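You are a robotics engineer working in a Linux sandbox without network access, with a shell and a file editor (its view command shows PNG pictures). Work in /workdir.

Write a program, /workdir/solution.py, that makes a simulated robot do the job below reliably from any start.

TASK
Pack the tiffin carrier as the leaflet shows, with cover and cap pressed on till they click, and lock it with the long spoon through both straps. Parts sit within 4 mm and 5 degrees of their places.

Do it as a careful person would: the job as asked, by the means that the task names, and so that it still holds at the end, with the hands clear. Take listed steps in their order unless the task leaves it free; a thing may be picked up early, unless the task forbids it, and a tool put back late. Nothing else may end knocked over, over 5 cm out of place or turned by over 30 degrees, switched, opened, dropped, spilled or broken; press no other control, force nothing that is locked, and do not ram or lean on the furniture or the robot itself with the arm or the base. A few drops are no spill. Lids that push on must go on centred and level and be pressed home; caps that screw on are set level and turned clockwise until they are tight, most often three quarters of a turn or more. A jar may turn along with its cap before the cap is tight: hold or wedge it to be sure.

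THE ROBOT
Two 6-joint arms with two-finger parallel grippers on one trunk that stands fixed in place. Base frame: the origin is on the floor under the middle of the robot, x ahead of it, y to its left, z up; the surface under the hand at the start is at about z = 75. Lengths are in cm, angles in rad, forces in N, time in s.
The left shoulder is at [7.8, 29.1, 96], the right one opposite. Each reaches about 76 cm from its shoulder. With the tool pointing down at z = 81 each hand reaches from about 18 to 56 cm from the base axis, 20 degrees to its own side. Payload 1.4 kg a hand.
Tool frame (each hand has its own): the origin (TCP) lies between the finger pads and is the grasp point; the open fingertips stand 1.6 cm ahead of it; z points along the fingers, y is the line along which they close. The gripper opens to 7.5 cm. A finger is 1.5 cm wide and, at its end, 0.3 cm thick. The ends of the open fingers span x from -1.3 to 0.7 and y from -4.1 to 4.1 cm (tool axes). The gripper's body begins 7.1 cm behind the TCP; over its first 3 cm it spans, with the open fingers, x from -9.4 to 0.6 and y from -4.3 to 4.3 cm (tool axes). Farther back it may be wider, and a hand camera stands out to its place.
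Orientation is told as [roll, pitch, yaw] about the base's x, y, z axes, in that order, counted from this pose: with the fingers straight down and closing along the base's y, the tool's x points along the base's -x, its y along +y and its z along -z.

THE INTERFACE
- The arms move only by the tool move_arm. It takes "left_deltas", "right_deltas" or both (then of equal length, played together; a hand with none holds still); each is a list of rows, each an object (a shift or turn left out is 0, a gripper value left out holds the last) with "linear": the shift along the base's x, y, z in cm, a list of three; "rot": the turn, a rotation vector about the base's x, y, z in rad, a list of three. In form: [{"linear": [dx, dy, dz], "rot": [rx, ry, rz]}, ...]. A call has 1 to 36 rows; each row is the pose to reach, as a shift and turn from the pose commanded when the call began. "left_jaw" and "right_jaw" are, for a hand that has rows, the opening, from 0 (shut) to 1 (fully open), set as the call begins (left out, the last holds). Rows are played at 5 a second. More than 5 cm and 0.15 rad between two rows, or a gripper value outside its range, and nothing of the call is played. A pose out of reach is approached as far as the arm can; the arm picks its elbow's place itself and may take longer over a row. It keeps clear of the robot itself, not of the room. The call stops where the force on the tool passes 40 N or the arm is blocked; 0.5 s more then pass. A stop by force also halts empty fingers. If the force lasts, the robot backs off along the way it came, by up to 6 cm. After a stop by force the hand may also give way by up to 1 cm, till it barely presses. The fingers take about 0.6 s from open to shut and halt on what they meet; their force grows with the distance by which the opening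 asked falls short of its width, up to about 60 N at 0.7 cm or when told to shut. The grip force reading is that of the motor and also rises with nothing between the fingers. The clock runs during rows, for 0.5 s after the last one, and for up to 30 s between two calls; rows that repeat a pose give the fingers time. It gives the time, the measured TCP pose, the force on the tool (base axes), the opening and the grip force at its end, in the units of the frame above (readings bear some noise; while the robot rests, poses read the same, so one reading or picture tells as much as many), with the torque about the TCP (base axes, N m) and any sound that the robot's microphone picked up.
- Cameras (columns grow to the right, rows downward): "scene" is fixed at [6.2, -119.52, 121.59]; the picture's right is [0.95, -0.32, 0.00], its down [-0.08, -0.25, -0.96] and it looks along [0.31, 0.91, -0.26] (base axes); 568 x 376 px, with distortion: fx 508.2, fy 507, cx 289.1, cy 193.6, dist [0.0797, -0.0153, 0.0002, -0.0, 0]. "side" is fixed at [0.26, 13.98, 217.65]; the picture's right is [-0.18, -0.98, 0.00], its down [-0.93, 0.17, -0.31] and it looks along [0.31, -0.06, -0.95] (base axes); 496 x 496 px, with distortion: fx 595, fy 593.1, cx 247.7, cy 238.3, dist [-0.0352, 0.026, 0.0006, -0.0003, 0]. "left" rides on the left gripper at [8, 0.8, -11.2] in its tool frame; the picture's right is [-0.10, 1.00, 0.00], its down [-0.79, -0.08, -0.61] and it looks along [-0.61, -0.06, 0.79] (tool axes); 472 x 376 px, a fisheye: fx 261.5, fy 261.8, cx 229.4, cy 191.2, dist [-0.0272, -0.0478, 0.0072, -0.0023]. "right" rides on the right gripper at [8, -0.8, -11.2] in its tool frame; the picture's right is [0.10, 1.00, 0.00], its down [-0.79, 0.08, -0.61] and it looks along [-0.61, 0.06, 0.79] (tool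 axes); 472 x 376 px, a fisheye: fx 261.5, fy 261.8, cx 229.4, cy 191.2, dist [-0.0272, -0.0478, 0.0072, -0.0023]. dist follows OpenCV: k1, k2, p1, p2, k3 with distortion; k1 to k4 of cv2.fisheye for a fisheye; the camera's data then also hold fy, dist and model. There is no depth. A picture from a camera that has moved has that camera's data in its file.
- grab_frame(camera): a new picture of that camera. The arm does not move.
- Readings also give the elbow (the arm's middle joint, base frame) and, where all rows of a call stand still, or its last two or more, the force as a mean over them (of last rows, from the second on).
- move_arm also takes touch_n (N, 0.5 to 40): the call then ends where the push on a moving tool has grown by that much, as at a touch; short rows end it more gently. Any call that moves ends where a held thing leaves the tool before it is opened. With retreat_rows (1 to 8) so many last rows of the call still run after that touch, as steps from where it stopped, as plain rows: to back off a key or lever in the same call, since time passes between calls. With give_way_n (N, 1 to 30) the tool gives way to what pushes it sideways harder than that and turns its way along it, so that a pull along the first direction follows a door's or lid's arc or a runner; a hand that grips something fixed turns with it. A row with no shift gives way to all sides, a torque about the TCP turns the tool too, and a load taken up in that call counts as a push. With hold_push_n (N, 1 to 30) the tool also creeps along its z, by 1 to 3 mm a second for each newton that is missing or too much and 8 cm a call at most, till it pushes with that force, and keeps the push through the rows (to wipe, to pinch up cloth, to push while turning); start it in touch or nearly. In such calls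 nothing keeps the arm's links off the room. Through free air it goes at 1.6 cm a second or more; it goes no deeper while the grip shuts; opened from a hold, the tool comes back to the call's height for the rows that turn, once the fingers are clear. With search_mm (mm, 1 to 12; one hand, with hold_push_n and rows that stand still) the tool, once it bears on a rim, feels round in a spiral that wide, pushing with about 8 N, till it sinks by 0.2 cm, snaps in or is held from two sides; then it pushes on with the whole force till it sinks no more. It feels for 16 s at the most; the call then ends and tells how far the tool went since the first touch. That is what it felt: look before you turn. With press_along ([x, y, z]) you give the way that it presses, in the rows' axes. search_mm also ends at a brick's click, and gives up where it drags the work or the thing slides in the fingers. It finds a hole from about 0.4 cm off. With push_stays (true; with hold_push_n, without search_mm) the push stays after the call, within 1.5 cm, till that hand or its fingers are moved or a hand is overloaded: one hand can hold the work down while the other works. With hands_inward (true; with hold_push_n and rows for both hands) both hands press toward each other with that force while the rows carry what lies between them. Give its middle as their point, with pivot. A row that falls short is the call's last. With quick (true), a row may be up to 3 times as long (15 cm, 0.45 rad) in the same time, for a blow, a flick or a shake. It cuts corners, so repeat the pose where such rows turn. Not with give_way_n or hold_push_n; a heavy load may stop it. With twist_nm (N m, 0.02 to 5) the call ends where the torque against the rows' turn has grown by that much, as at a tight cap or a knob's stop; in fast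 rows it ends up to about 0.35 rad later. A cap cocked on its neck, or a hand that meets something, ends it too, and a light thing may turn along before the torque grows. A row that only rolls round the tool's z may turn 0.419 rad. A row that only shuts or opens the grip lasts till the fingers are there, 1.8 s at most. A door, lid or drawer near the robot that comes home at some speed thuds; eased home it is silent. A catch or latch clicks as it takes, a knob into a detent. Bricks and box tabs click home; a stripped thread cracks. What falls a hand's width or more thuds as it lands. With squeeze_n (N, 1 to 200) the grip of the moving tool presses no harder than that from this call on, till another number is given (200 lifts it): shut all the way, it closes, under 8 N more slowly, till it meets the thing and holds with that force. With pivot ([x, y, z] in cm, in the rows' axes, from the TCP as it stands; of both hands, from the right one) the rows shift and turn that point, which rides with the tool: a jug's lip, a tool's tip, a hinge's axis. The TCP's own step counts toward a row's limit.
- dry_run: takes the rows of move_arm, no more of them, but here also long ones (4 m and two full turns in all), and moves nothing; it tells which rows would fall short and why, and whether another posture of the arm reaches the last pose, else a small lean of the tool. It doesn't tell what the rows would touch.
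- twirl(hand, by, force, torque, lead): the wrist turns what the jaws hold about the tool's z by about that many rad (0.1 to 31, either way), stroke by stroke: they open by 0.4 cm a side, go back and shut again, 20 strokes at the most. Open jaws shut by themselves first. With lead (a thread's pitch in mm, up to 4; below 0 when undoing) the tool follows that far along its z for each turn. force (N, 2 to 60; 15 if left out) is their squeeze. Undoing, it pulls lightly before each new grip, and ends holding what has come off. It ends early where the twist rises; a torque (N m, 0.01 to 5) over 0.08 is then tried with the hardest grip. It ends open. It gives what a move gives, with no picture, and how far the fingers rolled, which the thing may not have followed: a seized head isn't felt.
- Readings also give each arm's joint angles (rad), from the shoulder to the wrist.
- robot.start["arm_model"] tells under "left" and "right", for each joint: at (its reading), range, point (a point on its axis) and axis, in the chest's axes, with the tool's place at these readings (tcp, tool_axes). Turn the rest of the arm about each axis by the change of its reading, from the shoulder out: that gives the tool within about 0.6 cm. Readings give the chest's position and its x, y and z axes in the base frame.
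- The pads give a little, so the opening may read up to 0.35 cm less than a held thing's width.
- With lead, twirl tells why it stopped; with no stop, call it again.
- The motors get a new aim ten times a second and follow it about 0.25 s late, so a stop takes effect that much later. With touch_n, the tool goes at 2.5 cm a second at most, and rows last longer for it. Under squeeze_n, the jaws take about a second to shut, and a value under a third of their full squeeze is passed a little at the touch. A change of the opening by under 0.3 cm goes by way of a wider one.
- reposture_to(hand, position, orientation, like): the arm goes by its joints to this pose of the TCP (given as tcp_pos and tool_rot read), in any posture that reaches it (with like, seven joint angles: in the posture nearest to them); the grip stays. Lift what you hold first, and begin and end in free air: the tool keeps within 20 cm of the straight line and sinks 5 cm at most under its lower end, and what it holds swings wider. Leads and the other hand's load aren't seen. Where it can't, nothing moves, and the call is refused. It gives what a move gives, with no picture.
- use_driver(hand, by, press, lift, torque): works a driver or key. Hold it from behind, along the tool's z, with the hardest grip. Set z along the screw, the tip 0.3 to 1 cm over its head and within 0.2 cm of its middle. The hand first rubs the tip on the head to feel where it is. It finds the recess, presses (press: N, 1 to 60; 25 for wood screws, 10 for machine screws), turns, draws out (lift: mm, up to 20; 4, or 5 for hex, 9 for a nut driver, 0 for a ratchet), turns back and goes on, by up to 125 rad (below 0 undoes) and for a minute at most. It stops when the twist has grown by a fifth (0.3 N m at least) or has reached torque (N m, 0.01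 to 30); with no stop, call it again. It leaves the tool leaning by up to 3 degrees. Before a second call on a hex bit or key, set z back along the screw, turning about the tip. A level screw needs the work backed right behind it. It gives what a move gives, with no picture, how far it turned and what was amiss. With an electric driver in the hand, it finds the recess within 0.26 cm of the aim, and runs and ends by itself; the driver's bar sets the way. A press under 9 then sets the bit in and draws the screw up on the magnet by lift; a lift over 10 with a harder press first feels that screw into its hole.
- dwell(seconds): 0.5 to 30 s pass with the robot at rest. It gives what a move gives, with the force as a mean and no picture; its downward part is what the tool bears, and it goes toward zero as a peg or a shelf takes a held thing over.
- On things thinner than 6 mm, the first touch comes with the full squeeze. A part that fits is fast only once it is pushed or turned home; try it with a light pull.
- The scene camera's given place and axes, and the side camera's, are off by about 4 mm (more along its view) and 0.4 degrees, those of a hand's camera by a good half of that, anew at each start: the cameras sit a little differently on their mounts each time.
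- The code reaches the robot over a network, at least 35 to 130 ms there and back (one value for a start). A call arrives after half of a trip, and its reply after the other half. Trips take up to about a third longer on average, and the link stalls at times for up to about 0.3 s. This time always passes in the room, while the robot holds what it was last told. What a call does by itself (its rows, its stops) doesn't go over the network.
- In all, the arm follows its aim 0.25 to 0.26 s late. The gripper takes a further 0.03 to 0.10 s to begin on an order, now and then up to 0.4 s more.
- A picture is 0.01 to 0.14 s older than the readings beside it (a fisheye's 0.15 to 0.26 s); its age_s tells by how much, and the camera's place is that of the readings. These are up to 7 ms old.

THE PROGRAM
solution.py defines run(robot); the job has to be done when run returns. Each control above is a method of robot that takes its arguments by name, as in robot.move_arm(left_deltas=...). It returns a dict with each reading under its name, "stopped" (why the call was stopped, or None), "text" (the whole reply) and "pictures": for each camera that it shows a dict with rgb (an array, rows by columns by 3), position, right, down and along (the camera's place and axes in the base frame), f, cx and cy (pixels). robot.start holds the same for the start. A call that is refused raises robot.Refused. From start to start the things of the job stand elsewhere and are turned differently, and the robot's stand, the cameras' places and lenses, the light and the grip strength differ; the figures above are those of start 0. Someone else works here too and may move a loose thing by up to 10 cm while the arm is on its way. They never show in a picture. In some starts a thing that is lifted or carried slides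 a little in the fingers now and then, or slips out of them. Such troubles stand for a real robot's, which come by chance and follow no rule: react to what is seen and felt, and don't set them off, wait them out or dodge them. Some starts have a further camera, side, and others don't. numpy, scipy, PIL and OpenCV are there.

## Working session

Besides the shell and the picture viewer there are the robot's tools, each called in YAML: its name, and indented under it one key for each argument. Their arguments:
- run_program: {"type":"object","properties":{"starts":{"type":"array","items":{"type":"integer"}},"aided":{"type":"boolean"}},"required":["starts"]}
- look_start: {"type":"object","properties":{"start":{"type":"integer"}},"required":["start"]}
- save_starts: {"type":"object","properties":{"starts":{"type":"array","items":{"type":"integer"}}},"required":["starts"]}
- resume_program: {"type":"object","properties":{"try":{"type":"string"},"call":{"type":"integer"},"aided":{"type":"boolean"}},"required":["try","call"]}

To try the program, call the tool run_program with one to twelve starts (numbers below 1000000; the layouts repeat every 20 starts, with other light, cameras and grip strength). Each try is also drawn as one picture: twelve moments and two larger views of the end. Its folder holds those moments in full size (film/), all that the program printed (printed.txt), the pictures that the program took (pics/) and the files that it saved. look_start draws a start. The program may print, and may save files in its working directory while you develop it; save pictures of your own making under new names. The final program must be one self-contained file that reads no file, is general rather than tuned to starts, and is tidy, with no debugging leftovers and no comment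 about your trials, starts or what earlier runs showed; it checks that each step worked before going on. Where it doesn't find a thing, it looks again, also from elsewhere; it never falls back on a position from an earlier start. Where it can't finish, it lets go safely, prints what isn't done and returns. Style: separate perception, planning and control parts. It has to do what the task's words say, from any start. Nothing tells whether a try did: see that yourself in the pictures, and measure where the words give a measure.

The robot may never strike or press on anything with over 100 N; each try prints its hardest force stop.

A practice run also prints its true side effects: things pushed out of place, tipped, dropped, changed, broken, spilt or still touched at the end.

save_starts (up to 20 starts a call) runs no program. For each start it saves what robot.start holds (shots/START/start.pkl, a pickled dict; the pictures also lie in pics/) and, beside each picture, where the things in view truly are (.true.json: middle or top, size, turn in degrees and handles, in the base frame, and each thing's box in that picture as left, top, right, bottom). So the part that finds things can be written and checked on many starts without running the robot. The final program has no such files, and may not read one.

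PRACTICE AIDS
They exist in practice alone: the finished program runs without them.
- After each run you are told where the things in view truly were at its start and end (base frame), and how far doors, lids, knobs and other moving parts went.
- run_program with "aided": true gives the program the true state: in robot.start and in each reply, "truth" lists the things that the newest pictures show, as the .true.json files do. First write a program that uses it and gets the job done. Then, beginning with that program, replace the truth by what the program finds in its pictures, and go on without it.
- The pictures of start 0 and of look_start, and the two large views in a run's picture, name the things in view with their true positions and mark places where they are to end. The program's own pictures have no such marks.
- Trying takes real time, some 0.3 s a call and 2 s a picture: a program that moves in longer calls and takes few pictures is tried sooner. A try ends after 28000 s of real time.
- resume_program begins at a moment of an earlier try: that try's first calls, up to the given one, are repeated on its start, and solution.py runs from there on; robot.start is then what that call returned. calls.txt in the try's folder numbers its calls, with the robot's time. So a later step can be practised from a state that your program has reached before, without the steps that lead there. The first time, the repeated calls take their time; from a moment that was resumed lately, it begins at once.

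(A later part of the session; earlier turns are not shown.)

View /workdir/tmp/a.jpg

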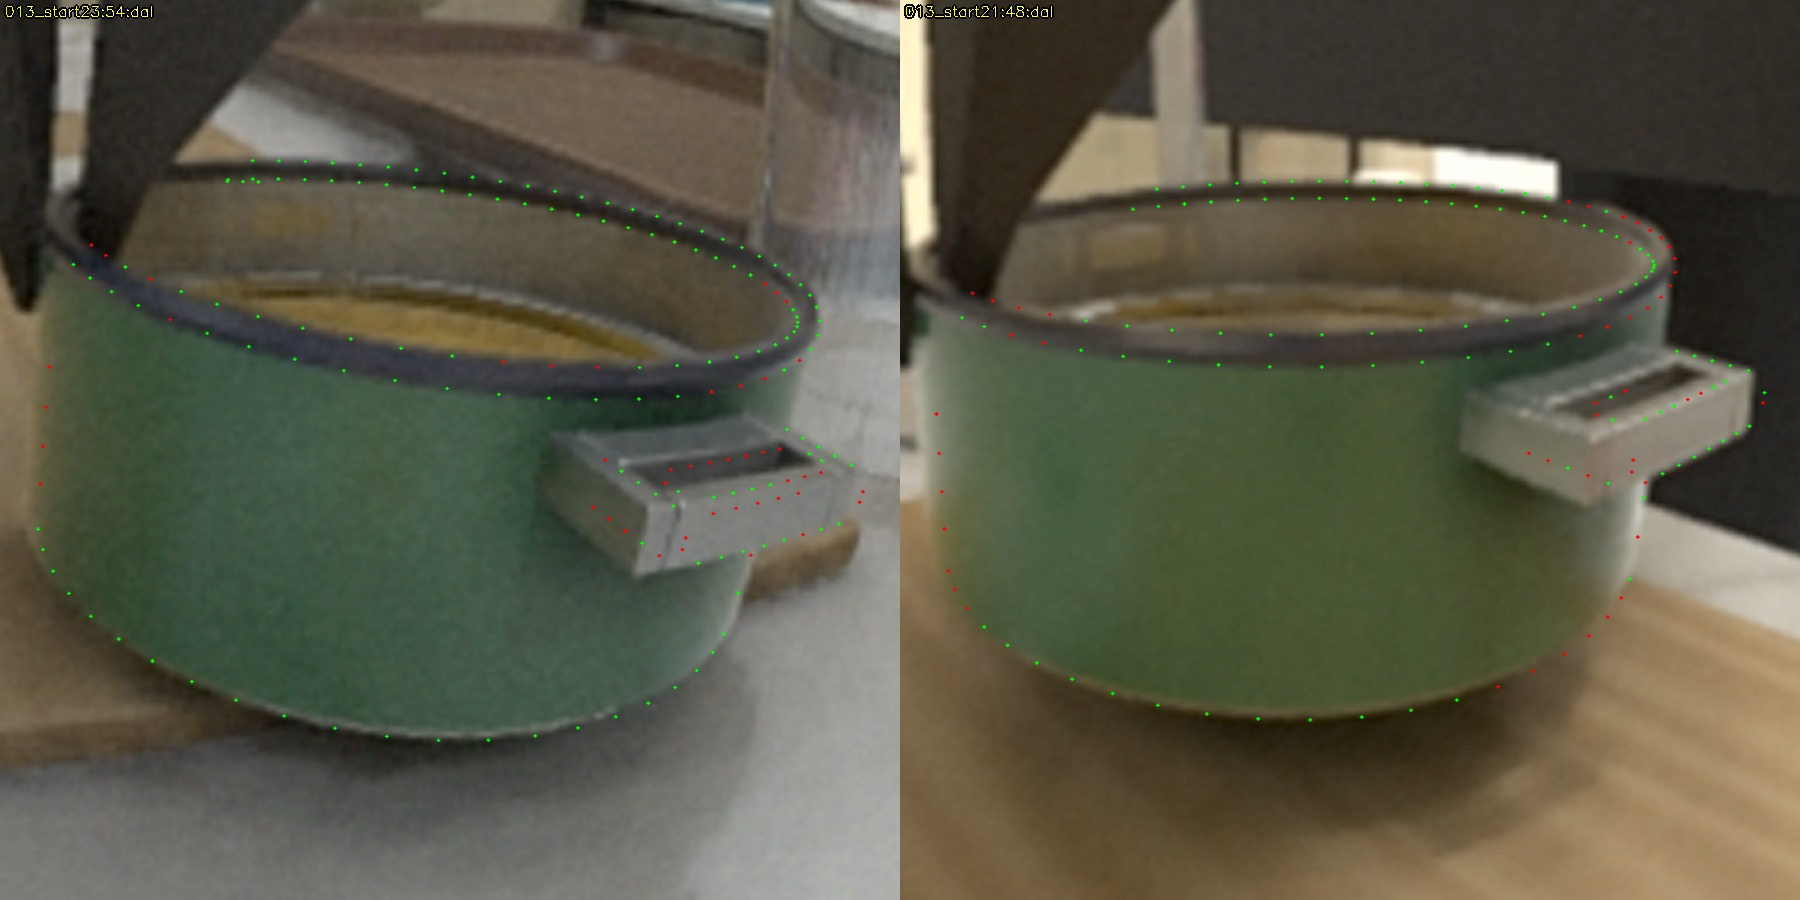

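```bash
cd /workdir && ls -la src tmp runs | head -100 && wc -l src/*.py && cat src/a_geometry.py src/b_shapes.py
```

```text
runs:
total 152
drwxr-xr-x 38 agent agent 4096 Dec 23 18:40 .
drwxr-xr-x  8 agent agent 4096 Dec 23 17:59 ..
drwxr-xr-x  3 agent agent 4096 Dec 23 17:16 002_start1
drwxr-xr-x  4 agent agent 4096 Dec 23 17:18 003_start0
drwxr-xr-x  4 agent agent 4096 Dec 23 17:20 004_start0
drwxr-xr-x  4 agent agent 4096 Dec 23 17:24 005_start0
drwxr-xr-x  4 agent agent 4096 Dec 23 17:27 006_start3
drwxr-xr-x  4 agent agent 4096 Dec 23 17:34 007_start0
drwxr-xr-x  4 agent agent 4096 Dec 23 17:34 007_start5
drwxr-xr-x  4 agent agent 4096 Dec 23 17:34 007_start9
drwxr-xr-x  4 agent agent 4096 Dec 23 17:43 008_start20
drwxr-xr-x  4 agent agent 4096 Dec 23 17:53 009_start0
drwxr-xr-x  4 agent agent 4096 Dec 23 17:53 009_start5
drwxr-xr-x  4 agent agent 4096 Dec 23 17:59 010_start20
drwxr-xr-x  4 agent agent 4096 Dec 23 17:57 010_start21
drwxr-xr-x  4 agent agent 4096 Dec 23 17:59 010_start22
drwxr-xr-x  4 agent agent 4096 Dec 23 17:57 010_start23
drwxr-xr-x  4 agent agent 4096 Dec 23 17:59 010_start24
drwxr-xr-x  4 agent agent 4096 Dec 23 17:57 010_start25
drwxr-xr-x  4 agent agent 4096 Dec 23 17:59 010_start26
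drwxr-xr-x  4 agent agent 4096 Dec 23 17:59 010_start27
drwxr-xr-x  4 agent agent 4096 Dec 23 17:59 010_start28
drwxr-xr-x  4 agent agent 4096 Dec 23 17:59 010_start29
drwxr-xr-x  4 agent agent 4096 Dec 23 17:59 010_start30
drwxr-xr-x  4 agent agent 4096 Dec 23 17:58 010_start31
drwxr-xr-x  4 agent agent 4096 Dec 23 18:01 011_start32
drwxr-xr-x  4 agent agent 4096 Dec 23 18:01 011_start33
drwxr-xr-x  4 agent agent 4096 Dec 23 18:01 011_start34
drwxr-xr-x  4 agent agent 4096 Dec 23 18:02 011_start35
drwxr-xr-x  4 agent agent 4096 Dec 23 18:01 011_start36
drwxr-xr-x  4 agent agent 4096 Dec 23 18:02 011_start37
drwxr-xr-x  4 agent agent 4096 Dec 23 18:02 011_start38
drwxr-xr-x  4 agent agent 4096 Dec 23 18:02 011_start39
drwxr-xr-x  4 agent agent 4096 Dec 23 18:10 012_start24
drwxr-xr-x  4 agent agent 4096 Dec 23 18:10 012_start27
drwxr-xr-x  4 agent agent 4096 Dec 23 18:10 012_start31
drwxr-xr-x  6 agent agent 4096 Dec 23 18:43 013_start21
drwxr-xr-x  6 agent agent 4096 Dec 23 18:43 013_start23

src:
total 124
drwxr-xr-x 2 agent agent  4096 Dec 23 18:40 .
drwxr-xr-x 8 agent agent  4096 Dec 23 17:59 ..
-rw-r--r-- 1 agent agent  2769 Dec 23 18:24 a_geometry.py
-rw-r--r-- 1 agent agent  6615 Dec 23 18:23 b_shapes.py
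-rw-r--r-- 1 agent agent 10260 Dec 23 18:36 c_models.py
-rw-r--r-- 1 agent agent 11109 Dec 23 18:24 d_fit.py
-rw-r--r-- 1 agent agent  4522 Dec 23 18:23 e_kinematics.py
-rw-r--r-- 1 agent agent 11654 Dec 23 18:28 f_world.py
-rw-r--r-- 1 agent agent  8745 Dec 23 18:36 g_find.py
-rw-r--r-- 1 agent agent  5034 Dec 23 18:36 h_grips.py
-rw-r--r-- 1 agent agent 14117 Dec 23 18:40 i_plan.py
-rw-r--r-- 1 agent agent  4985 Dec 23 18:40 k_arm.py
-rw-r--r-- 1 agent agent  5701 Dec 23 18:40 l_rig.py
-rw-r--r-- 1 agent agent  7282 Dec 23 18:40 m_job.py

tmp:
total 13604
drwxr-xr-x 3 agent agent    4096 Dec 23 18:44 .
drwxr-xr-x 8 agent agent    4096 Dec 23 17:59 ..
-rw-r--r-- 1 agent agent  612456 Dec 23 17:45 005_start0.jpg
-rw-r--r-- 1 agent agent  261010 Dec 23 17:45 006_start3.jpg
-rw-r--r-- 1 agent agent  277293 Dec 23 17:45 008_start20.jpg
-rw-r--r-- 1 agent agent  232296 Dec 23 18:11 D24.pkl
-rw-r--r-- 1 agent agent  210273 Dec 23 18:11 D27.pkl
-rw-r--r-- 1 agent agent  220668 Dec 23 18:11 D31.pkl
-rw-r--r-- 1 agent agent    2042 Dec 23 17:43 Ms.pkl
drwxr-xr-x 2 agent agent    4096 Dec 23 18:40 __pycache__
-rw-r--r-- 1 agent agent   92793 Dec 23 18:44 _all.py
-rw-r--r-- 1 agent agent  169086 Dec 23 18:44 a.jpg
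-rw-r--r-- 1 agent agent  195686 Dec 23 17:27 b.jpg
-rw-r--r-- 1 agent agent    1711 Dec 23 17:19 base.py
-rw-r--r-- 1 agent agent 1129039 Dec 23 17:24 c.png
-rw-r--r-- 1 agent agent    1612 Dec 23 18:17 c1.py
-rw-r--r-- 1 agent agent     927 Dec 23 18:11 c2.py
-rw-r--r-- 1 agent agent    1143 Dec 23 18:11 c3.py
-rw-r--r-- 1 agent agent   50690 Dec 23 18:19 cal.pkl
-rw-r--r-- 1 agent agent  505834 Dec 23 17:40 cal0.jpg
-rw-r--r-- 1 agent agent  169386 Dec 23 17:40 cal0.pkl
-rw-r--r-- 1 agent agent  477287 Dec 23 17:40 cal5.jpg
-rw-r--r-- 1 agent agent  163989 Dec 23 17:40 cal5.pkl
-rw-r--r-- 1 agent agent  519449 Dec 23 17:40 cal9.jpg
-rw-r--r-- 1 agent agent  174847 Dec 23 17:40 cal9.pkl
-rw-r--r-- 1 agent agent    1066 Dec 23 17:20 cam.py
-rw-r--r-- 1 agent agent    3153 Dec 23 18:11 dev.py
-rw-r--r-- 1 agent agent    1009 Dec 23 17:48 f1.py
-rw-r--r-- 1 agent agent    1251 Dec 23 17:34 fr.py
-rw-r--r-- 1 agent agent  316780 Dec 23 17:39 frame.jpg
-rw-r--r-- 1 agent agent     905 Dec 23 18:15 g1.py
-rw-r--r-- 1 agent agent    2430 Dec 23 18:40 harness.py
-rw-r--r-- 1 agent agent     570 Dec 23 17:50 k1.py
-rw-r--r-- 1 agent agent    1612 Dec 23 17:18 kin.py
-rw-r--r-- 1 agent agent     398 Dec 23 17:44 lay.py
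-rw-r--r-- 1 agent agent  633093 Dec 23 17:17 m_left0.jpg
-rw-r--r-- 1 agent agent  443746 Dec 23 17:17 m_left1.jpg
-rw-r--r-- 1 agent agent  632942 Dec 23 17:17 m_right0.jpg
-rw-r--r-- 1 agent agent  443722 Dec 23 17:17 m_right1.jpg
-rw-r--r-- 1 agent agent  624571 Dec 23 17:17 m_scene0.jpg
  111 src/a_geometry.py
  168 src/b_shapes.py
  183 src/c_models.py
  203 src/d_fit.py
   86 src/e_kinematics.py
  238 src/f_world.py
  174 src/g_find.py
   88 src/h_grips.py
  244 src/i_plan.py
  102 src/k_arm.py
  113 src/l_rig.py
  153 src/m_job.py
 1863 total
import copy
import functools
import itertools

import numpy as np
import cv2
from scipy.spatial import ConvexHull
from scipy.spatial.transform import Rotation

# ======================================================================================
# Geometry: poses are 4x4 matrices, twists are (shift, turn) in the pose's own axes.
# ======================================================================================

X, Y, Z = np.eye(3)
TOOL_DOWN = np.diag([-1.0, 1.0, -1.0])


def unit(v):
    return v / (np.linalg.norm(v, axis=-1, keepdims=True) + 1e-12)


def skew(v):
    return np.array([[0, -v[2], v[1]], [v[2], 0, -v[0]], [-v[1], v[0], 0]])


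def turn(w):
    angle = float(np.sqrt(np.dot(w, w)))
    if angle < 1e-12:
        return np.eye(3)
    k = skew(np.asarray(w) / angle)
    return np.eye(3) + np.sin(angle) * k + (1 - np.cos(angle)) * k @ k


def turn_of(R):
    v = 0.5 * np.array([R[2, 1] - R[1, 2], R[0, 2] - R[2, 0], R[1, 0] - R[0, 1]])
    sin, cos = float(np.sqrt(v @ v)), 0.5 * (np.trace(R) - 1)
    if cos < -0.9:
        return Rotation.from_matrix(R).as_rotvec()
    return v if sin < 1e-9 else v * (np.arctan2(sin, cos) / sin)


def pose(position=(0, 0, 0), R=None):
    T = np.eye(4)
    T[:3, 3] = position
    if R is not None:
        T[:3, :3] = R
    return T


def upright(position, yaw):
    return pose(position, turn(Z * yaw))


def inverse(T):
    return pose(-T[:3, :3].T @ T[:3, 3], T[:3, :3].T)


def apply(T, points):
    return np.asarray(points, float) @ T[:3, :3].T + T[:3, 3]


def twisted(T, twist):
    return T @ pose(twist[:3], turn(twist[3:]))


def twist_between(A, B):
    D = inverse(A) @ B
    return np.concatenate([D[:3, 3], turn_of(D[:3, :3])])


def adjoint(T):
    R = T[:3, :3]
    A = np.zeros((6, 6))
    A[:3, :3] = A[3:, 3:] = R
    A[:3, 3:] = skew(T[:3, 3]) @ R
    return A


def shifted(T, shift):
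    return pose(T[:3, 3] + shift, T[:3, :3])


def blend(A, B, s):
    w = turn_of(B[:3, :3] @ A[:3, :3].T)
    return pose(A[:3, 3] + s * (B[:3, 3] - A[:3, 3]), turn(s * w) @ A[:3, :3])


def yaw_of(T):
    return float(np.arctan2(T[1, 0], T[0, 0]))


def tilt_of(T):
    return float(np.arccos(np.clip(T[2, 2], -1, 1)))


def wrap(angle, period=2 * np.pi):
    return (angle + period / 2) % period - period / 2


def tool_axes(yaw, lean=0.0, roll=0.0):
    """Fingers down, then leaning toward the heading 'yaw' about the closing line."""
    return turn(Z * yaw) @ turn(-Y * lean) @ turn(X * roll) @ TOOL_DOWN


def ring(radius, z, count):
    a = (np.arange(count) + 0.5) * (2 * np.pi / count)
    return np.stack([radius * np.cos(a), radius * np.sin(a), np.full(count, float(z))], -1)


def corners(xs, ys, zs):
    return np.array([[x, y, z] for x in xs for y in ys for z in zs], float)


# ======================================================================================
# Perception 1: the shapes of the parts, as solids that hide and as edges that show.
# ======================================================================================

ANY, DARK, ORANGE, GREEN, BLUE, RED, YELLOW, WOOD = range(8)


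class Wall:
    """Thin upright tube."""

    def __init__(self, radius, low, high):
        self.radius, self.low, self.high = radius, low, high

    def hides(self, points, eye, margin):
        d = eye - points
        a = (d[:, :2] ** 2).sum(1) + 1e-12
        b = (points[:, :2] * d[:, :2]).sum(1)
        square = b * b - a * ((points[:, :2] ** 2).sum(1) - self.radius ** 2)
        root = np.sqrt(np.maximum(square, 0))
        hit = np.zeros(len(points), bool)
        for t in ((-b - root) / a, (-b + root) / a):
            z = points[:, 2] + t * d[:, 2]
            hit |= (square > 0) & (t > 0.004) & (t < 1) & (z > self.low) & (z < self.high + 2 * margin)
        return hit


class Disc:
    def __init__(self, radius, z):
        self.radius, self.z = radius, z

    def hides(self, points, eye, margin):
        d = eye - points
        t = (self.z - points[:, 2]) / (d[:, 2] + 1e-12)
        at = points[:, :2] + t[:, None] * d[:, :2]
        return (t > 0.004) & (t < 1) & ((at ** 2).sum(1) < self.radius ** 2)


class Block:
    """Convex solid."""

    def __init__(self, points):
        self.points = np.asarray(points, float)
        self.hull = ConvexHull(self.points)
        self.planes = np.unique(np.round(self.hull.equations, 6), axis=0)

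    def hides(self, points, eye, margin):
        start = points @ self.planes[:, :3].T + self.planes[:, 3] - margin
        slope = (eye - points) @ self.planes[:, :3].T + 1e-12
        t = -start / slope
        enter = np.maximum(np.where(slope < 0, t, 0).max(1), 0)
        leave = np.minimum(np.where(slope > 0, t, 1).min(1), 1)
        return enter < leave

    def edges(self):
        """Each sharp edge with the outward normals of its two faces."""
        hull = self.hull
        for i, simplex in enumerate(hull.simplices):
            for k, j in enumerate(hull.neighbors[i]):
                if j > i and hull.equations[i, :3] @ hull.equations[j, :3] < 0.995:
                    a, b = self.points[np.delete(simplex, k)]
                    yield a, b, hull.equations[i, :3], hull.equations[j, :3]


class Edges:
    """Points on edges, each with its direction, its outward side, colour, weight and group."""

    def __init__(self, points, along, outward, colour=ANY, weight=1.0, group=0):
        n = len(points)
        self.points = points
        self.along = np.broadcast_to(along, (n, 3))
        self.outward = np.broadcast_to(outward, (n, 3))
        self.colour, self.weight, self.group = (np.broadcast_to(v, n) for v in (colour, weight, group))

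    def fields(self):
        return self.points, self.along, self.outward, self.colour, self.weight, self.group

    def __getitem__(self, keep):
        return Edges(*(f[keep] for f in self.fields()))

    def __len__(self):
        return len(self.points)

    @staticmethod
    def join(parts):
        return Edges(*(np.concatenate(f) for f in zip(*(p.fields() for p in parts))))


def spaced(a, b, step, margin=0.12):
    a, b = np.asarray(a, float), np.asarray(b, float)
    length = np.linalg.norm(b - a)
    count = max(1, int(round(length / step)))
    inner = max(length - 2 * margin, 0.2 * length) / length
    s = 0.5 + ((np.arange(count) + 0.5) / count - 0.5) * inner
    return a + s[:, None] * (b - a)


def circle(radius, z, count, side=None, **style):
    """A round edge; with side 'near' or 'far', only the half that faces the eye or not."""
    out = ring(1, 0, count)
    edges = Edges(ring(radius, z, count), np.cross(Z, out), out, **style)
    if side is None:
        return lambda eye: edges
    sign = 1 if side == 'near' else -1
    return lambda eye: edges[sign * (out @ eye - radius) > 0.03 * np.linalg.norm(eye)]


def wire(points, along, radius, **style):
    """Both outlines of a round wire."""
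    def seen(eye):
        out = unit(np.cross(along, eye - points))
        return Edges.join([Edges(points + s * radius * out, along, s * out, **style) for s in (1, -1)])
    return seen


def hoop(radius, z, thickness, count, **style):
    return wire(ring(radius, z, count), np.cross(Z, ring(1, 0, count)), thickness, **style)


def flanks(radius, low, high, count, **style):
    """The two upright outlines of a cylinder."""
    def seen(eye):
        spread = np.arccos(min(1.0, radius / (np.hypot(eye[0], eye[1]) + 1e-9)))
        parts = []
        for a in np.arctan2(eye[1], eye[0]) + np.array([spread, -spread]):
            out = np.array([np.cos(a), np.sin(a), 0])
            points = radius * out + np.linspace(low, high, count)[:, None] * Z
            parts.append(Edges(points, Z, out, **style))
        return Edges.join(parts)[np.full(2 * count, spread > 0.6)]
    return seen


def ellipsoid(centre, radii, count, **style):
    centre, radii = np.asarray(centre, float), np.asarray(radii, float)

    def seen(eye):
        e = (eye - centre) / radii
        u = unit(np.cross(e, X + 0.3 * Y))
        v = unit(np.cross(e, u))
        c = ring(1, 0, count)
        on = e / (e @ e) + np.sqrt(1 - 1 / (e @ e)) * (c[:, :1] * u + c[:, 1:2] * v)
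        return Edges(centre + on * radii, unit((c[:, :1] * v - c[:, 1:2] * u) * radii), unit(on / radii), **style)
    return seen


def facets(edges, step, crease=0.4, keep=None, hole=False, weight=1.0, **style):
    """Edges between flat faces: outlines count fully, creases between two lit faces less."""
    rows = [(p, unit(b - a), n, m) for a, b, n, m in edges for p in spaced(a, b, step)]
    points, along, first, second = (np.array(c) for c in zip(*rows))
    if keep is not None:
        chosen = keep(points)
        points, along, first, second = points[chosen], along[chosen], first[chosen], second[chosen]

    def seen(eye):
        ray = unit(eye - points)
        f, g = (ray * first).sum(1), (ray * second).sum(1)
        outline, fold = f * g < 0, np.minimum(f, g) > (0.3 if hole else 0.35)
        weights = weight * np.where(outline, 1.0, crease)
        return Edges(points, along, first + second, weight=weights, **style)[outline | (fold & (crease > 0))]
    return seen


def hole_edges(points, axis):
    """The two mouths of a square hole that runs along an axis."""
    for a, b, n, m in Block(points).edges():
        if abs(unit(b - a) @ axis) < 0.5:
            yield (a, b, n, -m) if abs(n @ axis) > 0.5 else (a, b, -n, m)
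```

```bash
cd /workdir && cat src/c_models.py src/d_fit.py
```

```text
class Patch:
    """Points of one colour: log red/green, log green/blue and log light against white, each with its spread."""

    def __init__(self, points, shade, normals=Z):
        self.points, self.normals = points, np.broadcast_to(normals, points.shape)
        self.mean, self.spread = np.array(shade, np.float32)

    def likeness(self, tones):
        return 1 / (1 + np.square((tones - self.mean) / self.spread).sum(-1) ** 2)


class Shape:
    """Outlines to fit, solids that hide, patches to recognise it by, and a flat sketch to search with."""

    def __init__(self, outlines, solids, patches=(), sketch=()):
        self.outlines, self.solids, self.patches, self.sketch = outlines, solids, patches, sketch

    def hides(self, points, eye, margin=-0.02):
        hidden = np.zeros(len(points), bool)
        for solid in self.solids:
            hidden |= solid.hides(points, eye, margin)
        return hidden

    def edges(self, eye):
        edges = Edges.join([outline(eye) for outline in self.outlines])
        return edges[~self.hides(edges.points, eye)]


# Each part's origin is the middle of its underside, with x through its ears or straps.
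TINS, BOARDS = ('dal', 'rice', 'bread'), ('board1', 'board2')
BODY, EARS, REST = range(3)
TABLE, BOARD, BOARD_HALF = 75.0, 0.8, np.array([16, 11.5])
TIN_RADIUS, TIN_HEIGHT, TIN_EARS = 4.7, 4.0, (2.9, 3.35)
LID_RADIUS, LID_EARS, LID_BAR = 4.8, (0.3, 0.7), 3.55
PLATE_RADIUS, PLATE, STRAP_FACES, STRAP_HALF, STRAP_TOP, SLOT = 5.0, 0.3, (5.5, 5.8), 0.8, 15.2, (13.5, 14.1)
COVER_RADIUS, KNOB_RADIUS, KNOB_TOP = 4.45, 0.87, 1.4
CAP_RADIUS, CAP_HEIGHT, POT_RADIUS, POT_HEIGHT = 2.1, 1.0, 1.8, 2.6
SPOON_REST, SPOON_TIP, BOWL, BOWL_RADII = 2.12, -8.95, np.array([6.8, 0, -0.15]), np.array([2.15, 1.5, 0.35])

SHADES = {'dal': [(0.22, 0.85, -0.15), (0.14, 0.45, 0.6)], 'cream': [(0.01, 0.05, 0.03), (0.1, 0.11, 0.5)],
          'orange': [(0.52, 0.6, 0.05), (0.18, 0.32, 0.6)], 'knob': [(-0.38, 0.25, -0.45), (0.28, 0.22, 0.6)],
          'pickle': [(0.52, 0.22, -0.5), (0.36, 0.28, 0.7)], 'steel': [(0.01, 0.02, -0.15), (0.14, 0.16, 0.9)],
          'blue': [(-0.26, -0.36, -0.2), (0.18, 0.18, 0.7)], 'wood': [(0.17, 0.28, -0.1), (0.1, 0.12, 0.6)],
          'green': [(-0.17, 0.3, -0.85), (0.2, 0.28, 0.65)], 'yellow': [(0.12, 0.52, -0.33), (0.16, 0.36, 0.6)],
          'red': [(0.5, 0.22, -0.62), (0.33, 0.3, 0.65)]}


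def dots(inner, outer, z):
    return np.vstack([ring(radius, z, 7 + 2 * i) for i, radius in enumerate(np.linspace(inner, outer, 3))])


def round_sketch(radius, z, count=24):
    return ring(radius, z, count), ring(1, 0, count)


def ears(low, high):
    outlines, solids = [], []
    for s in (1, -1):
        def box(x0, x1, y0, y1):
            return corners((s * x0, s * x1), (y0, y1), (low, high))
        style = dict(weight=0.7, group=EARS)
        outlines += [facets(Block(box(4.5, 6.2, -1.25, 1.25)).edges(), 0.3, keep=lambda p: np.abs(p[:, 0]) > 4.95, **style),
                     facets(hole_edges(box(5.35, 5.95, -1, 1), Z), 0.3, crease=1.0, hole=True, **style)]
        solids += [Block(box(*span)) for span in ((4.6, 5.35, -1.25, 1.25), (5.95, 6.2, -1.25, 1.25),
                                                  (4.7, 6.2, 1, 1.25), (4.7, 6.2, -1.25, -1))]
    return outlines, solids


def tin_shape(colour, shade, filling):
    outlines, solids = ears(*TIN_EARS)
    outlines += [hoop(4.66, TIN_HEIGHT - 0.13, 0.14, 64, colour=DARK),
                 circle(TIN_RADIUS, 0.05, 56, 'near', colour=colour, weight=0.6, group=REST),
                 flanks(TIN_RADIUS, 0.5, 2.6, 5, colour=colour, weight=0.6, group=REST)]
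    solids += [Wall(TIN_RADIUS - 0.06, 0, TIN_HEIGHT - 0.28), Disc(TIN_RADIUS - 0.1, 0.2)]
    wall = Patch(np.vstack([ring(TIN_RADIUS, z, 28) for z in (0.9, 1.9)]), SHADES[shade], np.tile(ring(1, 0, 28), (2, 1)))
    return Shape(outlines, solids, filling + [wall], round_sketch(4.66, TIN_HEIGHT - 0.13))


def lid_shape():
    outlines, solids = ears(*LID_EARS)
    rim = circle(LID_RADIUS, 0.45, 80, colour=BLUE)(Z)
    rim = rim[np.abs(rim.points[:, 1]) > 1.5]
    outlines += [lambda eye: rim, wire(spaced((0, -1.3, LID_BAR), (0, 1.3, LID_BAR), 0.3), Y, 0.32, group=EARS)]
    outlines += [wire(spaced((0, y, 1.5), (0, y, 2.4), 0.3), Z, 0.32, weight=0.4, group=REST) for y in (2.1, -2.1)]
    solids += [Disc(LID_RADIUS - 0.05, 0.45), Disc(3.2, 0.85),
               Block(corners((-0.24, 0.24), (-2.2, 2.2), (LID_BAR - 0.24, LID_BAR + 0.24)))]
    return Shape(outlines, solids, [Patch(dots(2.6, 4.1, 0.9), SHADES['blue'])], round_sketch(LID_RADIUS, 0.45))


def frame_shape():
    top = circle(PLATE_RADIUS, PLATE, 72)(Z)
    top = top[np.abs(top.points[:, 1]) > 1.0]
    outlines = [lambda eye: top, circle(PLATE_RADIUS, 0, 72, 'near', weight=0.5)]
    solids = [Disc(PLATE_RADIUS - 0.05, PLATE)]
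    for s in (1, -1):
        xs, ys = s * np.array(STRAP_FACES), (-STRAP_HALF, STRAP_HALF)
        tip = corners(xs, (-0.35, 0.35), (STRAP_TOP,))
        whole = Block(np.vstack([corners(xs, ys, (0, 14.4)), tip]))
        outlines += [facets(whole.edges(), 0.55, keep=lambda p: (p[:, 2] > 0.4) & (p[:, 2] < 13), group=REST),
                     facets(whole.edges(), 0.22, keep=lambda p: p[:, 2] >= 13, group=EARS),
                     facets(hole_edges(corners(xs, (-0.5, 0.5), SLOT), X), 0.22, crease=0.7, hole=True, group=EARS)]
        solids += [Block(corners(xs, ys, (0, SLOT[0]))), Block(np.vstack([corners(xs, ys, (SLOT[1], 14.4)), tip]))]
        solids += [Block(corners(xs, (t * 0.5, t * STRAP_HALF), (13, 14.3))) for t in (1, -1)]
    return Shape(outlines, solids, [Patch(dots(1, 4, PLATE), SHADES['steel'])], round_sketch(PLATE_RADIUS, PLATE))


def can(radius, low, high, count, **style):
    return [circle(radius, high, count, 'far', **style), circle(radius, low, count, 'near', **style),
            flanks(radius, low + 0.25, high - 0.25, 3, **style)]


def cover_shape():
    outlines = can(KNOB_RADIUS, 0.2, KNOB_TOP, 24, colour=GREEN) + [circle(COVER_RADIUS, 0.2, 64, group=REST)]
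    solids = [Disc(COVER_RADIUS - 0.05, 0.18), Wall(KNOB_RADIUS - 0.05, 0, KNOB_TOP), Disc(KNOB_RADIUS - 0.05, KNOB_TOP - 0.02)]
    patches = [Patch(dots(0.1, 0.5, KNOB_TOP), SHADES['knob']), Patch(dots(2.2, 3.7, 0.2), SHADES['cream'])]
    return Shape(outlines, solids, patches, round_sketch(COVER_RADIUS, 0.2))


def cap_shape():
    outlines = can(CAP_RADIUS, 0, CAP_HEIGHT, 48, colour=ORANGE)
    outlines.append(circle(CAP_RADIUS, CAP_HEIGHT, 48, 'near', weight=0.4, group=REST))
    solids = [Wall(CAP_RADIUS - 0.05, 0, CAP_HEIGHT), Disc(CAP_RADIUS - 0.05, CAP_HEIGHT - 0.02)]
    return Shape(outlines, solids, [Patch(dots(0.4, 1.6, CAP_HEIGHT), SHADES['orange'])], round_sketch(CAP_RADIUS, 0.6))


def pot_shape():
    outlines = can(POT_RADIUS, 0, POT_HEIGHT, 36, weight=0.5, group=REST) + [circle(1.62, POT_HEIGHT, 44, colour=RED)]
    solids = [Wall(POT_RADIUS - 0.05, 0, POT_HEIGHT - 0.1), Disc(1.6, 2.0)]
    return Shape(outlines, solids, [Patch(dots(0.3, 1.1, POT_HEIGHT), SHADES['pickle'])], round_sketch(1.62, POT_HEIGHT))


def spoon_shape():
    zs = (-0.125, 0.125)
    stem = Block(np.vstack([corners((-8.1, 4.8), (-0.4, 0.4), zs), corners((SPOON_TIP,), (-0.15, 0.15), zs)]))
    outlines = [facets(stem.edges(), 0.45, keep=lambda p: (p[:, 0] < 4.4) & (p[:, 0] > -8.1)),
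                facets(stem.edges(), 0.2, keep=lambda p: p[:, 0] <= -8.1, group=EARS),
                ellipsoid(BOWL, BOWL_RADII, 36, group=REST)]
    bowl = Block(np.vstack([ring(0.93, 0, 12), Z * 0.9, -Z * 0.9]) * BOWL_RADII + BOWL)
    patch = Patch(np.vstack([spaced((-8, 0, 0.15), (4, 0, 0.15), 1.0), ring(0.7, 0.35, 10) + BOWL]), SHADES['steel'])
    sides = np.vstack([spaced((-8.4, y, 0), (4.4, y, 0), 1.4) for y in (0.4, -0.4)])
    sketch = (np.vstack([sides, ring(1, 0, 14) * BOWL_RADII + BOWL]),
              np.vstack([np.tile(Y, (len(sides), 1)), unit(ring(1, 0, 14) / BOWL_RADII)]))
    return Shape(outlines, [stem, bowl], [patch], sketch)


def board_shape():
    (a, b), top = BOARD_HALF, BOARD
    slab = Block(corners((-a, a), (-b, b), (0, top)))
    patch = Patch(corners(np.linspace(1 - a, a - 1, 6), np.linspace(1 - b, b - 1, 5), (top,)), SHADES['wood'])
    long = np.vstack([spaced((-a, y, top), (a, y, top), 3.5) for y in (b, -b)])
    short = np.vstack([spaced((x, -b, top), (x, b, top), 3.5) for x in (a, -a)])
    sketch = np.vstack([long, short]), np.vstack([np.tile(Y, (len(long), 1)), np.tile(X, (len(short), 1))])
    return Shape([facets(slab.edges(), 1.0, crease=0, colour=WOOD)], [slab], [patch], sketch)


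SHAPES = {'frame': frame_shape(), 'lid': lid_shape(), 'cover': cover_shape(), 'cap': cap_shape(), 'pot': pot_shape(),
          'dal': tin_shape(GREEN, 'green', [Patch(dots(1, 3, 2.1), SHADES['dal'])]),
          'rice': tin_shape(YELLOW, 'yellow', [Patch(dots(1, 3.3, 2.1), SHADES['cream'])]),
          'bread': tin_shape(RED, 'red', [Patch(dots(0.4, 1.4, 0.4), SHADES['steel'])]),
          'spoon': spoon_shape(), 'board1': board_shape(), 'board2': board_shape()}
RADII = {'frame': PLATE_RADIUS, 'lid': LID_RADIUS, 'cover': COVER_RADIUS, 'cap': CAP_RADIUS, 'pot': POT_RADIUS,
         'spoon': BOWL_RADII[1], **{tin: TIN_RADIUS for tin in TINS}}
ROUND, EARED = ('cover', 'cap', 'pot'), TINS + ('lid',)


def hand_solids(opening):
    """The gripper in its own axes: both fingers first, then the rail, the motor, the camera's rod and the camera."""
    return gripper_at(round(opening * 10) / 10)


@functools.lru_cache(None)
def gripper_at(opening):
    solids = []
    for s in (1, -1):
        def level(x, thickness, z):
            return corners((x, 0.7), (s * opening / 2, s * (opening / 2 + thickness)), (z,))
        solids += [Block(np.vstack([level(-0.5, 0.3, 1.6), level(-2.9, 0.9, -1.0)])),
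                   Block(np.vstack([level(-2.9, 0.9, -1.0), level(-5.2, 1.8, -3.3), level(-9.4, 2.7, -5.4), level(-9.4, 2.7, -6.4)]))]
    return solids + [Block(corners((-9.5, 0.7), (-4.3, 4.3), (-8.9, -5.6))), Block(corners((-9, -1.6), (-2.9, 2.9), (-11, -8.9))),
                     Block(corners((-7.3, -1.5), (-2.9, 2.9), (-26, -11))), Block(corners((-1.6, 6.5), (-1.2, 1.2), (-12.2, -10.8))),
                     Block(corners((6.2, 9.8), (-2.2, 2.2), (-12.9, -9.5)))]


# ======================================================================================
# Perception 2: pictures, and fitting a shape's edges to a picture.
# ======================================================================================

def colour_levels(rgb):
    """How much each pixel is of each named colour; axis -1 follows ANY, DARK, ORANGE and so on."""
    log = np.log(np.maximum(rgb, 0) + 12.0)
    r, g, b = log[..., 0], log[..., 1], log[..., 2]
    return np.stack([0 * r, -(r + g) / 2, r - 0.6 * g - 0.4 * b, g - r, b - r, r - g, 1.6 * g - 0.6 * r - b, r - b], -1)


class Picture:
    def __init__(self, camera, data):
        self.camera = camera
        self.raw = np.asarray(data['rgb'], np.float32)
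        self.rgb = cv2.GaussianBlur(self.raw, (0, 0), 0.55)
        self.smooth = cv2.GaussianBlur(self.raw, (0, 0), 1.0)
        self.focal = np.array([data['f'], data.get('fy', data['f'])], float)
        self.centre = np.array([data['cx'], data['cy']], float)
        self.dist = np.concatenate([np.asarray(data.get('dist', []), float), np.zeros(5)])
        self.fisheye = data.get('model') == 'fisheye'
        u, _, v = np.linalg.svd(np.array([data['right'], data['down'], data['along']], float).T)
        self.given = pose(data['position'], u @ v)
        grain = np.linalg.norm(self.rgb[:, 2:] - self.rgb[:, :-2], axis=-1)[self.rgb[:, 1:-1].min(-1) > 40]
        self.noise = max(0.4, 0.3 * float(np.percentile(grain, 35))) if grain.size else 1.0
        logs = np.log(self.rgb[:230:3, ::3].reshape(-1, 3) + 12)
        pale = (np.ptp(logs, axis=1) < 0.3) & (logs.mean(1) > np.log(102)) & (logs.max(1) < np.log(262))
        self.white = np.median(logs[pale], 0) if pale.sum() > 200 else np.full(3, np.log(165), np.float32)

    def project(self, points):
        x, y, z = points[..., 0], points[..., 1], points[..., 2]
        k = self.dist
        if self.fisheye:
            r = np.hypot(x, y) + 1e-9
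            angle = np.minimum(np.arctan2(r, z), 1.25)
            t = angle * angle
            scale = angle * (1 + t * (k[0] + t * (k[1] + t * (k[2] + t * k[3])))) / r
            a, b = x * scale, y * scale
        else:
            z = np.maximum(z, 1e-3)
            a, b = np.clip(x / z, -1.2, 1.2), np.clip(y / z, -1.2, 1.2)
            t = a * a + b * b
            scale = 1 + t * (k[0] + t * (k[1] + t * k[4]))
            a, b = (a * scale + 2 * k[2] * a * b + k[3] * (t + 2 * a * a),
                    b * scale + k[2] * (t + 2 * b * b) + 2 * k[3] * a * b)
        return np.stack([a, b], -1) * self.focal + self.centre

    def holds(self, pixels, margin=4):
        height, width = self.rgb.shape[:2]
        inside = (pixels > margin).all(-1) & (pixels[..., 0] < width - 1 - margin) & (pixels[..., 1] < height - 1 - margin)
        if self.fisheye:
            inside &= np.linalg.norm((pixels - self.centre) / self.focal, axis=-1) < 0.915 - margin / self.focal[0]
        return inside

    def sample(self, pixels, image=None):
        image = self.rgb if image is None else image
        flat = np.ascontiguousarray(pixels.reshape(pixels.shape[0], -1, 2), np.float32)
        values = cv2.remap(image, flat, None, cv2.INTER_CUBIC, borderMode=cv2.BORDER_REPLICATE)
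        return values.reshape(pixels.shape[:-1] + image.shape[2:])

    def tones(self, rgb):
        log = np.log(np.maximum(rgb, 0) + 12) - self.white
        return np.stack([log[..., 0] - log[..., 1], log[..., 1] - log[..., 2], log.max(-1)], -1)

    def likeness(self, shape, relative, hidden):
        """How well the colours agree with the shape's, in its least agreeing patch that is in sight."""
        eye, likeness = inverse(relative)[:3, 3], 1.0
        for patch in shape.patches:
            at = apply(relative, patch.points)
            pixels = self.project(at)
            seen = (unit(eye - patch.points) * patch.normals).sum(1) > 0.3
            seen &= self.holds(pixels) & ~shape.hides(patch.points, eye) & ~hidden(at)
            if seen.sum() >= 6:
                likeness = min(likeness, float(patch.likeness(self.tones(self.sample(pixels[seen][None]))).mean()))
        return likeness


class Scan:
    """The edges that a picture shows across each edge point of a shape, within some pixels."""
    STEP, KEPT, CLUTTER = 0.5, 5, 0.12

    def __init__(self, picture, edges, relative, reach):
        at = apply(relative, edges.points)
        pixels = picture.project(at)
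        slope = np.stack([(picture.project(at + 0.01 * axis) - pixels) / 0.01 for axis in relative[:3, :3].T], -1)
        tangent = np.einsum('nij,nj->ni', slope, edges.along)
        scale = np.linalg.norm(slope, axis=(1, 2)) / np.sqrt(2)
        usable = picture.holds(pixels) & (np.linalg.norm(tangent, axis=1) > 0.22 * scale)
        self.edges, self.pixels, slope = edges[usable], pixels[usable], slope[usable]
        self.count = len(self.edges)
        if self.count < 6:
            self.count = 0
            return
        tangent = unit(tangent[usable])
        normal = tangent[:, ::-1] * (1, -1)
        pull = np.einsum('nij,ni->nj', slope, normal)
        side = np.where((pull * self.edges.outward).sum(1) < 0, -1.0, 1.0)[:, None]
        self.normal, pull = normal * side, pull * side
        self.jacobian = np.hstack([pull, np.cross(self.edges.points, pull)])
        self.weight = self.edges.weight * min(1.0, float(np.median(scale[usable])) / 9.0)
        self._find(picture, tangent, reach)

    def _find(self, picture, tangent, reach):
        offsets = np.arange(-reach - 2.5, reach + 2.6, self.STEP)
        lines = self.pixels[:, None] + offsets[None, :, None] * self.normal[:, None]
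        profile = sum(picture.sample(lines + t * tangent[:, None]) for t in (-1.3, 0, 1.3)) / 3
        size = np.linalg.norm(profile[:, 5:-3] - profile[:, 3:-5], axis=-1)
        levels = np.take_along_axis(colour_levels(profile), self.edges.colour[:, None, None], -1)[..., 0]
        drop = levels[:, 1:-7] - levels[:, 7:-1]
        fitting = np.where(self.edges.colour[:, None] == ANY, 1.0, np.clip(drop / 0.12, 0, 1))
        left, middle, right = size[:, :-2], size[:, 1:-1], size[:, 2:]
        ratio = (middle / (2.2 * picture.noise)) ** 3
        contrast = middle / (profile[:, 5:-5].mean(-1) + 25)
        strength = ratio / (1 + ratio) * contrast / (contrast + 0.05) * fitting[:, 1:-1]
        strength = np.where((middle >= left) & (middle > right), strength, 0)
        place = offsets[5:-5] + self.STEP * 0.5 * (left - right) / np.minimum(left - 2 * middle + right, -1e-6)
        best = np.argsort(-strength, axis=1)[:, :max(self.KEPT, int(reach * 0.6))]
        self.strength = np.take_along_axis(strength, best, 1)
        self.place = np.where(self.strength > 0, np.take_along_axis(place, best, 1), 99.0)

    def match(self, shifts, width):
        """For shifts (..., points): the support that each found edge gives each point."""
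        return self.strength * np.exp(-0.5 * ((shifts[..., None] - self.place) / width) ** 2)

    def score(self, support):
        return (np.log1p(support.sum(-1) / self.CLUTTER) * self.weight).sum(-1)

    def climb(self, twists, mean, stiffness, widths):
        """Moves each trial twist uphill; returns the twists, their scores and their information."""
        for width in widths:
            support = self.match(twists @ self.jacobian.T, width)
            total = support.sum(-1)
            target = (support * self.place).sum(-1) / (total + 1e-12)
            trust = TRUST * self.weight * total / (total + self.CLUTTER) / width ** 2
            information = (self.jacobian.T * trust[:, None]) @ self.jacobian
            force = (trust * target) @ self.jacobian + stiffness @ mean
            twists = np.linalg.solve(information + stiffness, force[..., None])[..., 0]
        off = twists - mean
        scores = TRUST * self.score(self.match(twists @ self.jacobian.T, widths[-1])) - 0.5 * ((off @ stiffness) * off).sum(1)
        return twists, scores, information

    def promising(self, mean, spread, reach, rng, count):
        """The best of many twists drawn from the prior."""
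        draws = rng.standard_normal((2500, 6)) * rng.uniform(0.4, 1.3, (2500, 1))
        twists = mean + draws @ np.linalg.cholesky(spread + 1e-12 * np.eye(6)).T
        grid = np.arange(-reach - 4, reach + 4.1, self.STEP)
        table = np.log1p(self.match(grid[:, None] + np.zeros(self.count), 1.0 + reach / 16).sum(-1) / self.CLUTTER) * self.weight
        index = np.clip(np.rint((twists @ self.jacobian.T - grid[0]) / self.STEP), 0, len(grid) - 1).astype(int)
        scores = TRUST * table[index, np.arange(self.count)].sum(1) - 0.25 * (draws ** 2).sum(1)
        return np.vstack([mean, twists[np.argsort(-scores)[:count]]])


TRUST = 0.5


class Fit:
    """A shape's pose in a camera's axes, what the picture tells of it, and how well its edges agree."""

    def __init__(self, relative, information, scan, twist, score):
        self.relative, self.information, self.scan, self.score = relative, information, scan, score
        self.hits = np.minimum(scan.match(scan.jacobian @ twist, 0.75).max(-1) / 0.55, 1)
        self.count = scan.count

    def share(self, group=None):
        chosen = np.ones(self.count, bool) if group is None else self.scan.edges.group == group
        weight = self.scan.edges.weight[chosen]
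        return float((self.hits[chosen] * weight).sum() / (weight.sum() + 2.0))


def fit_shape(picture, shape, expected, spread, hidden=None):
    """Finds the shape near its expected pose; spread is the covariance of a twist of that pose."""
    def scan_at(relative, reach):
        edges = shape.edges(inverse(relative)[:3, 3])
        if hidden is not None:
            edges = edges[~hidden(apply(relative, edges.points))]
        return Scan(picture, edges, relative, reach)

    stiffness = np.linalg.inv(spread + 1e-10 * np.eye(6))
    scan = scan_at(expected, 3)
    if not scan.count:
        return None
    sway = np.sqrt(((scan.jacobian @ spread) * scan.jacobian).sum(1))
    reach = int(np.clip(2.8 * np.percentile(sway, 85) + 2, 3, 26))
    rng = np.random.default_rng(0)
    relative = expected
    for reach, count in ([(reach, 24), (6, 8)] if reach > 8 else [(reach, 12)]) + [(3, 0)]:
        scan = scan_at(relative, reach)
        if not scan.count:
            return None
        mean = twist_between(relative, expected)
        if count == 0:
            trials, widths = np.zeros((1, 6)), (0.8, 0.6, 0.5, 0.5, 0.5)
        elif relative is expected:
            trials, widths = scan.promising(mean, spread, reach, rng, count), (2.2, 1.8, 1.4, 1.1, 0.9, 0.7, 0.7)[reach < 6:]
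        else:
            near = np.linalg.inv(stiffness + scan.jacobian.T @ scan.jacobian / (scan.count * 1.5))
            trials, widths = scan.promising(np.zeros(6), near, reach, rng, count), (1.4, 1.1, 0.9, 0.7, 0.7)
        twists, scores, information = scan.climb(trials, mean, stiffness, widths)
        best = int(np.argmax(scores))
        relative = twisted(relative, twists[best])
    return Fit(relative, information[best], scan, twists[best], float(scores[best]))
```

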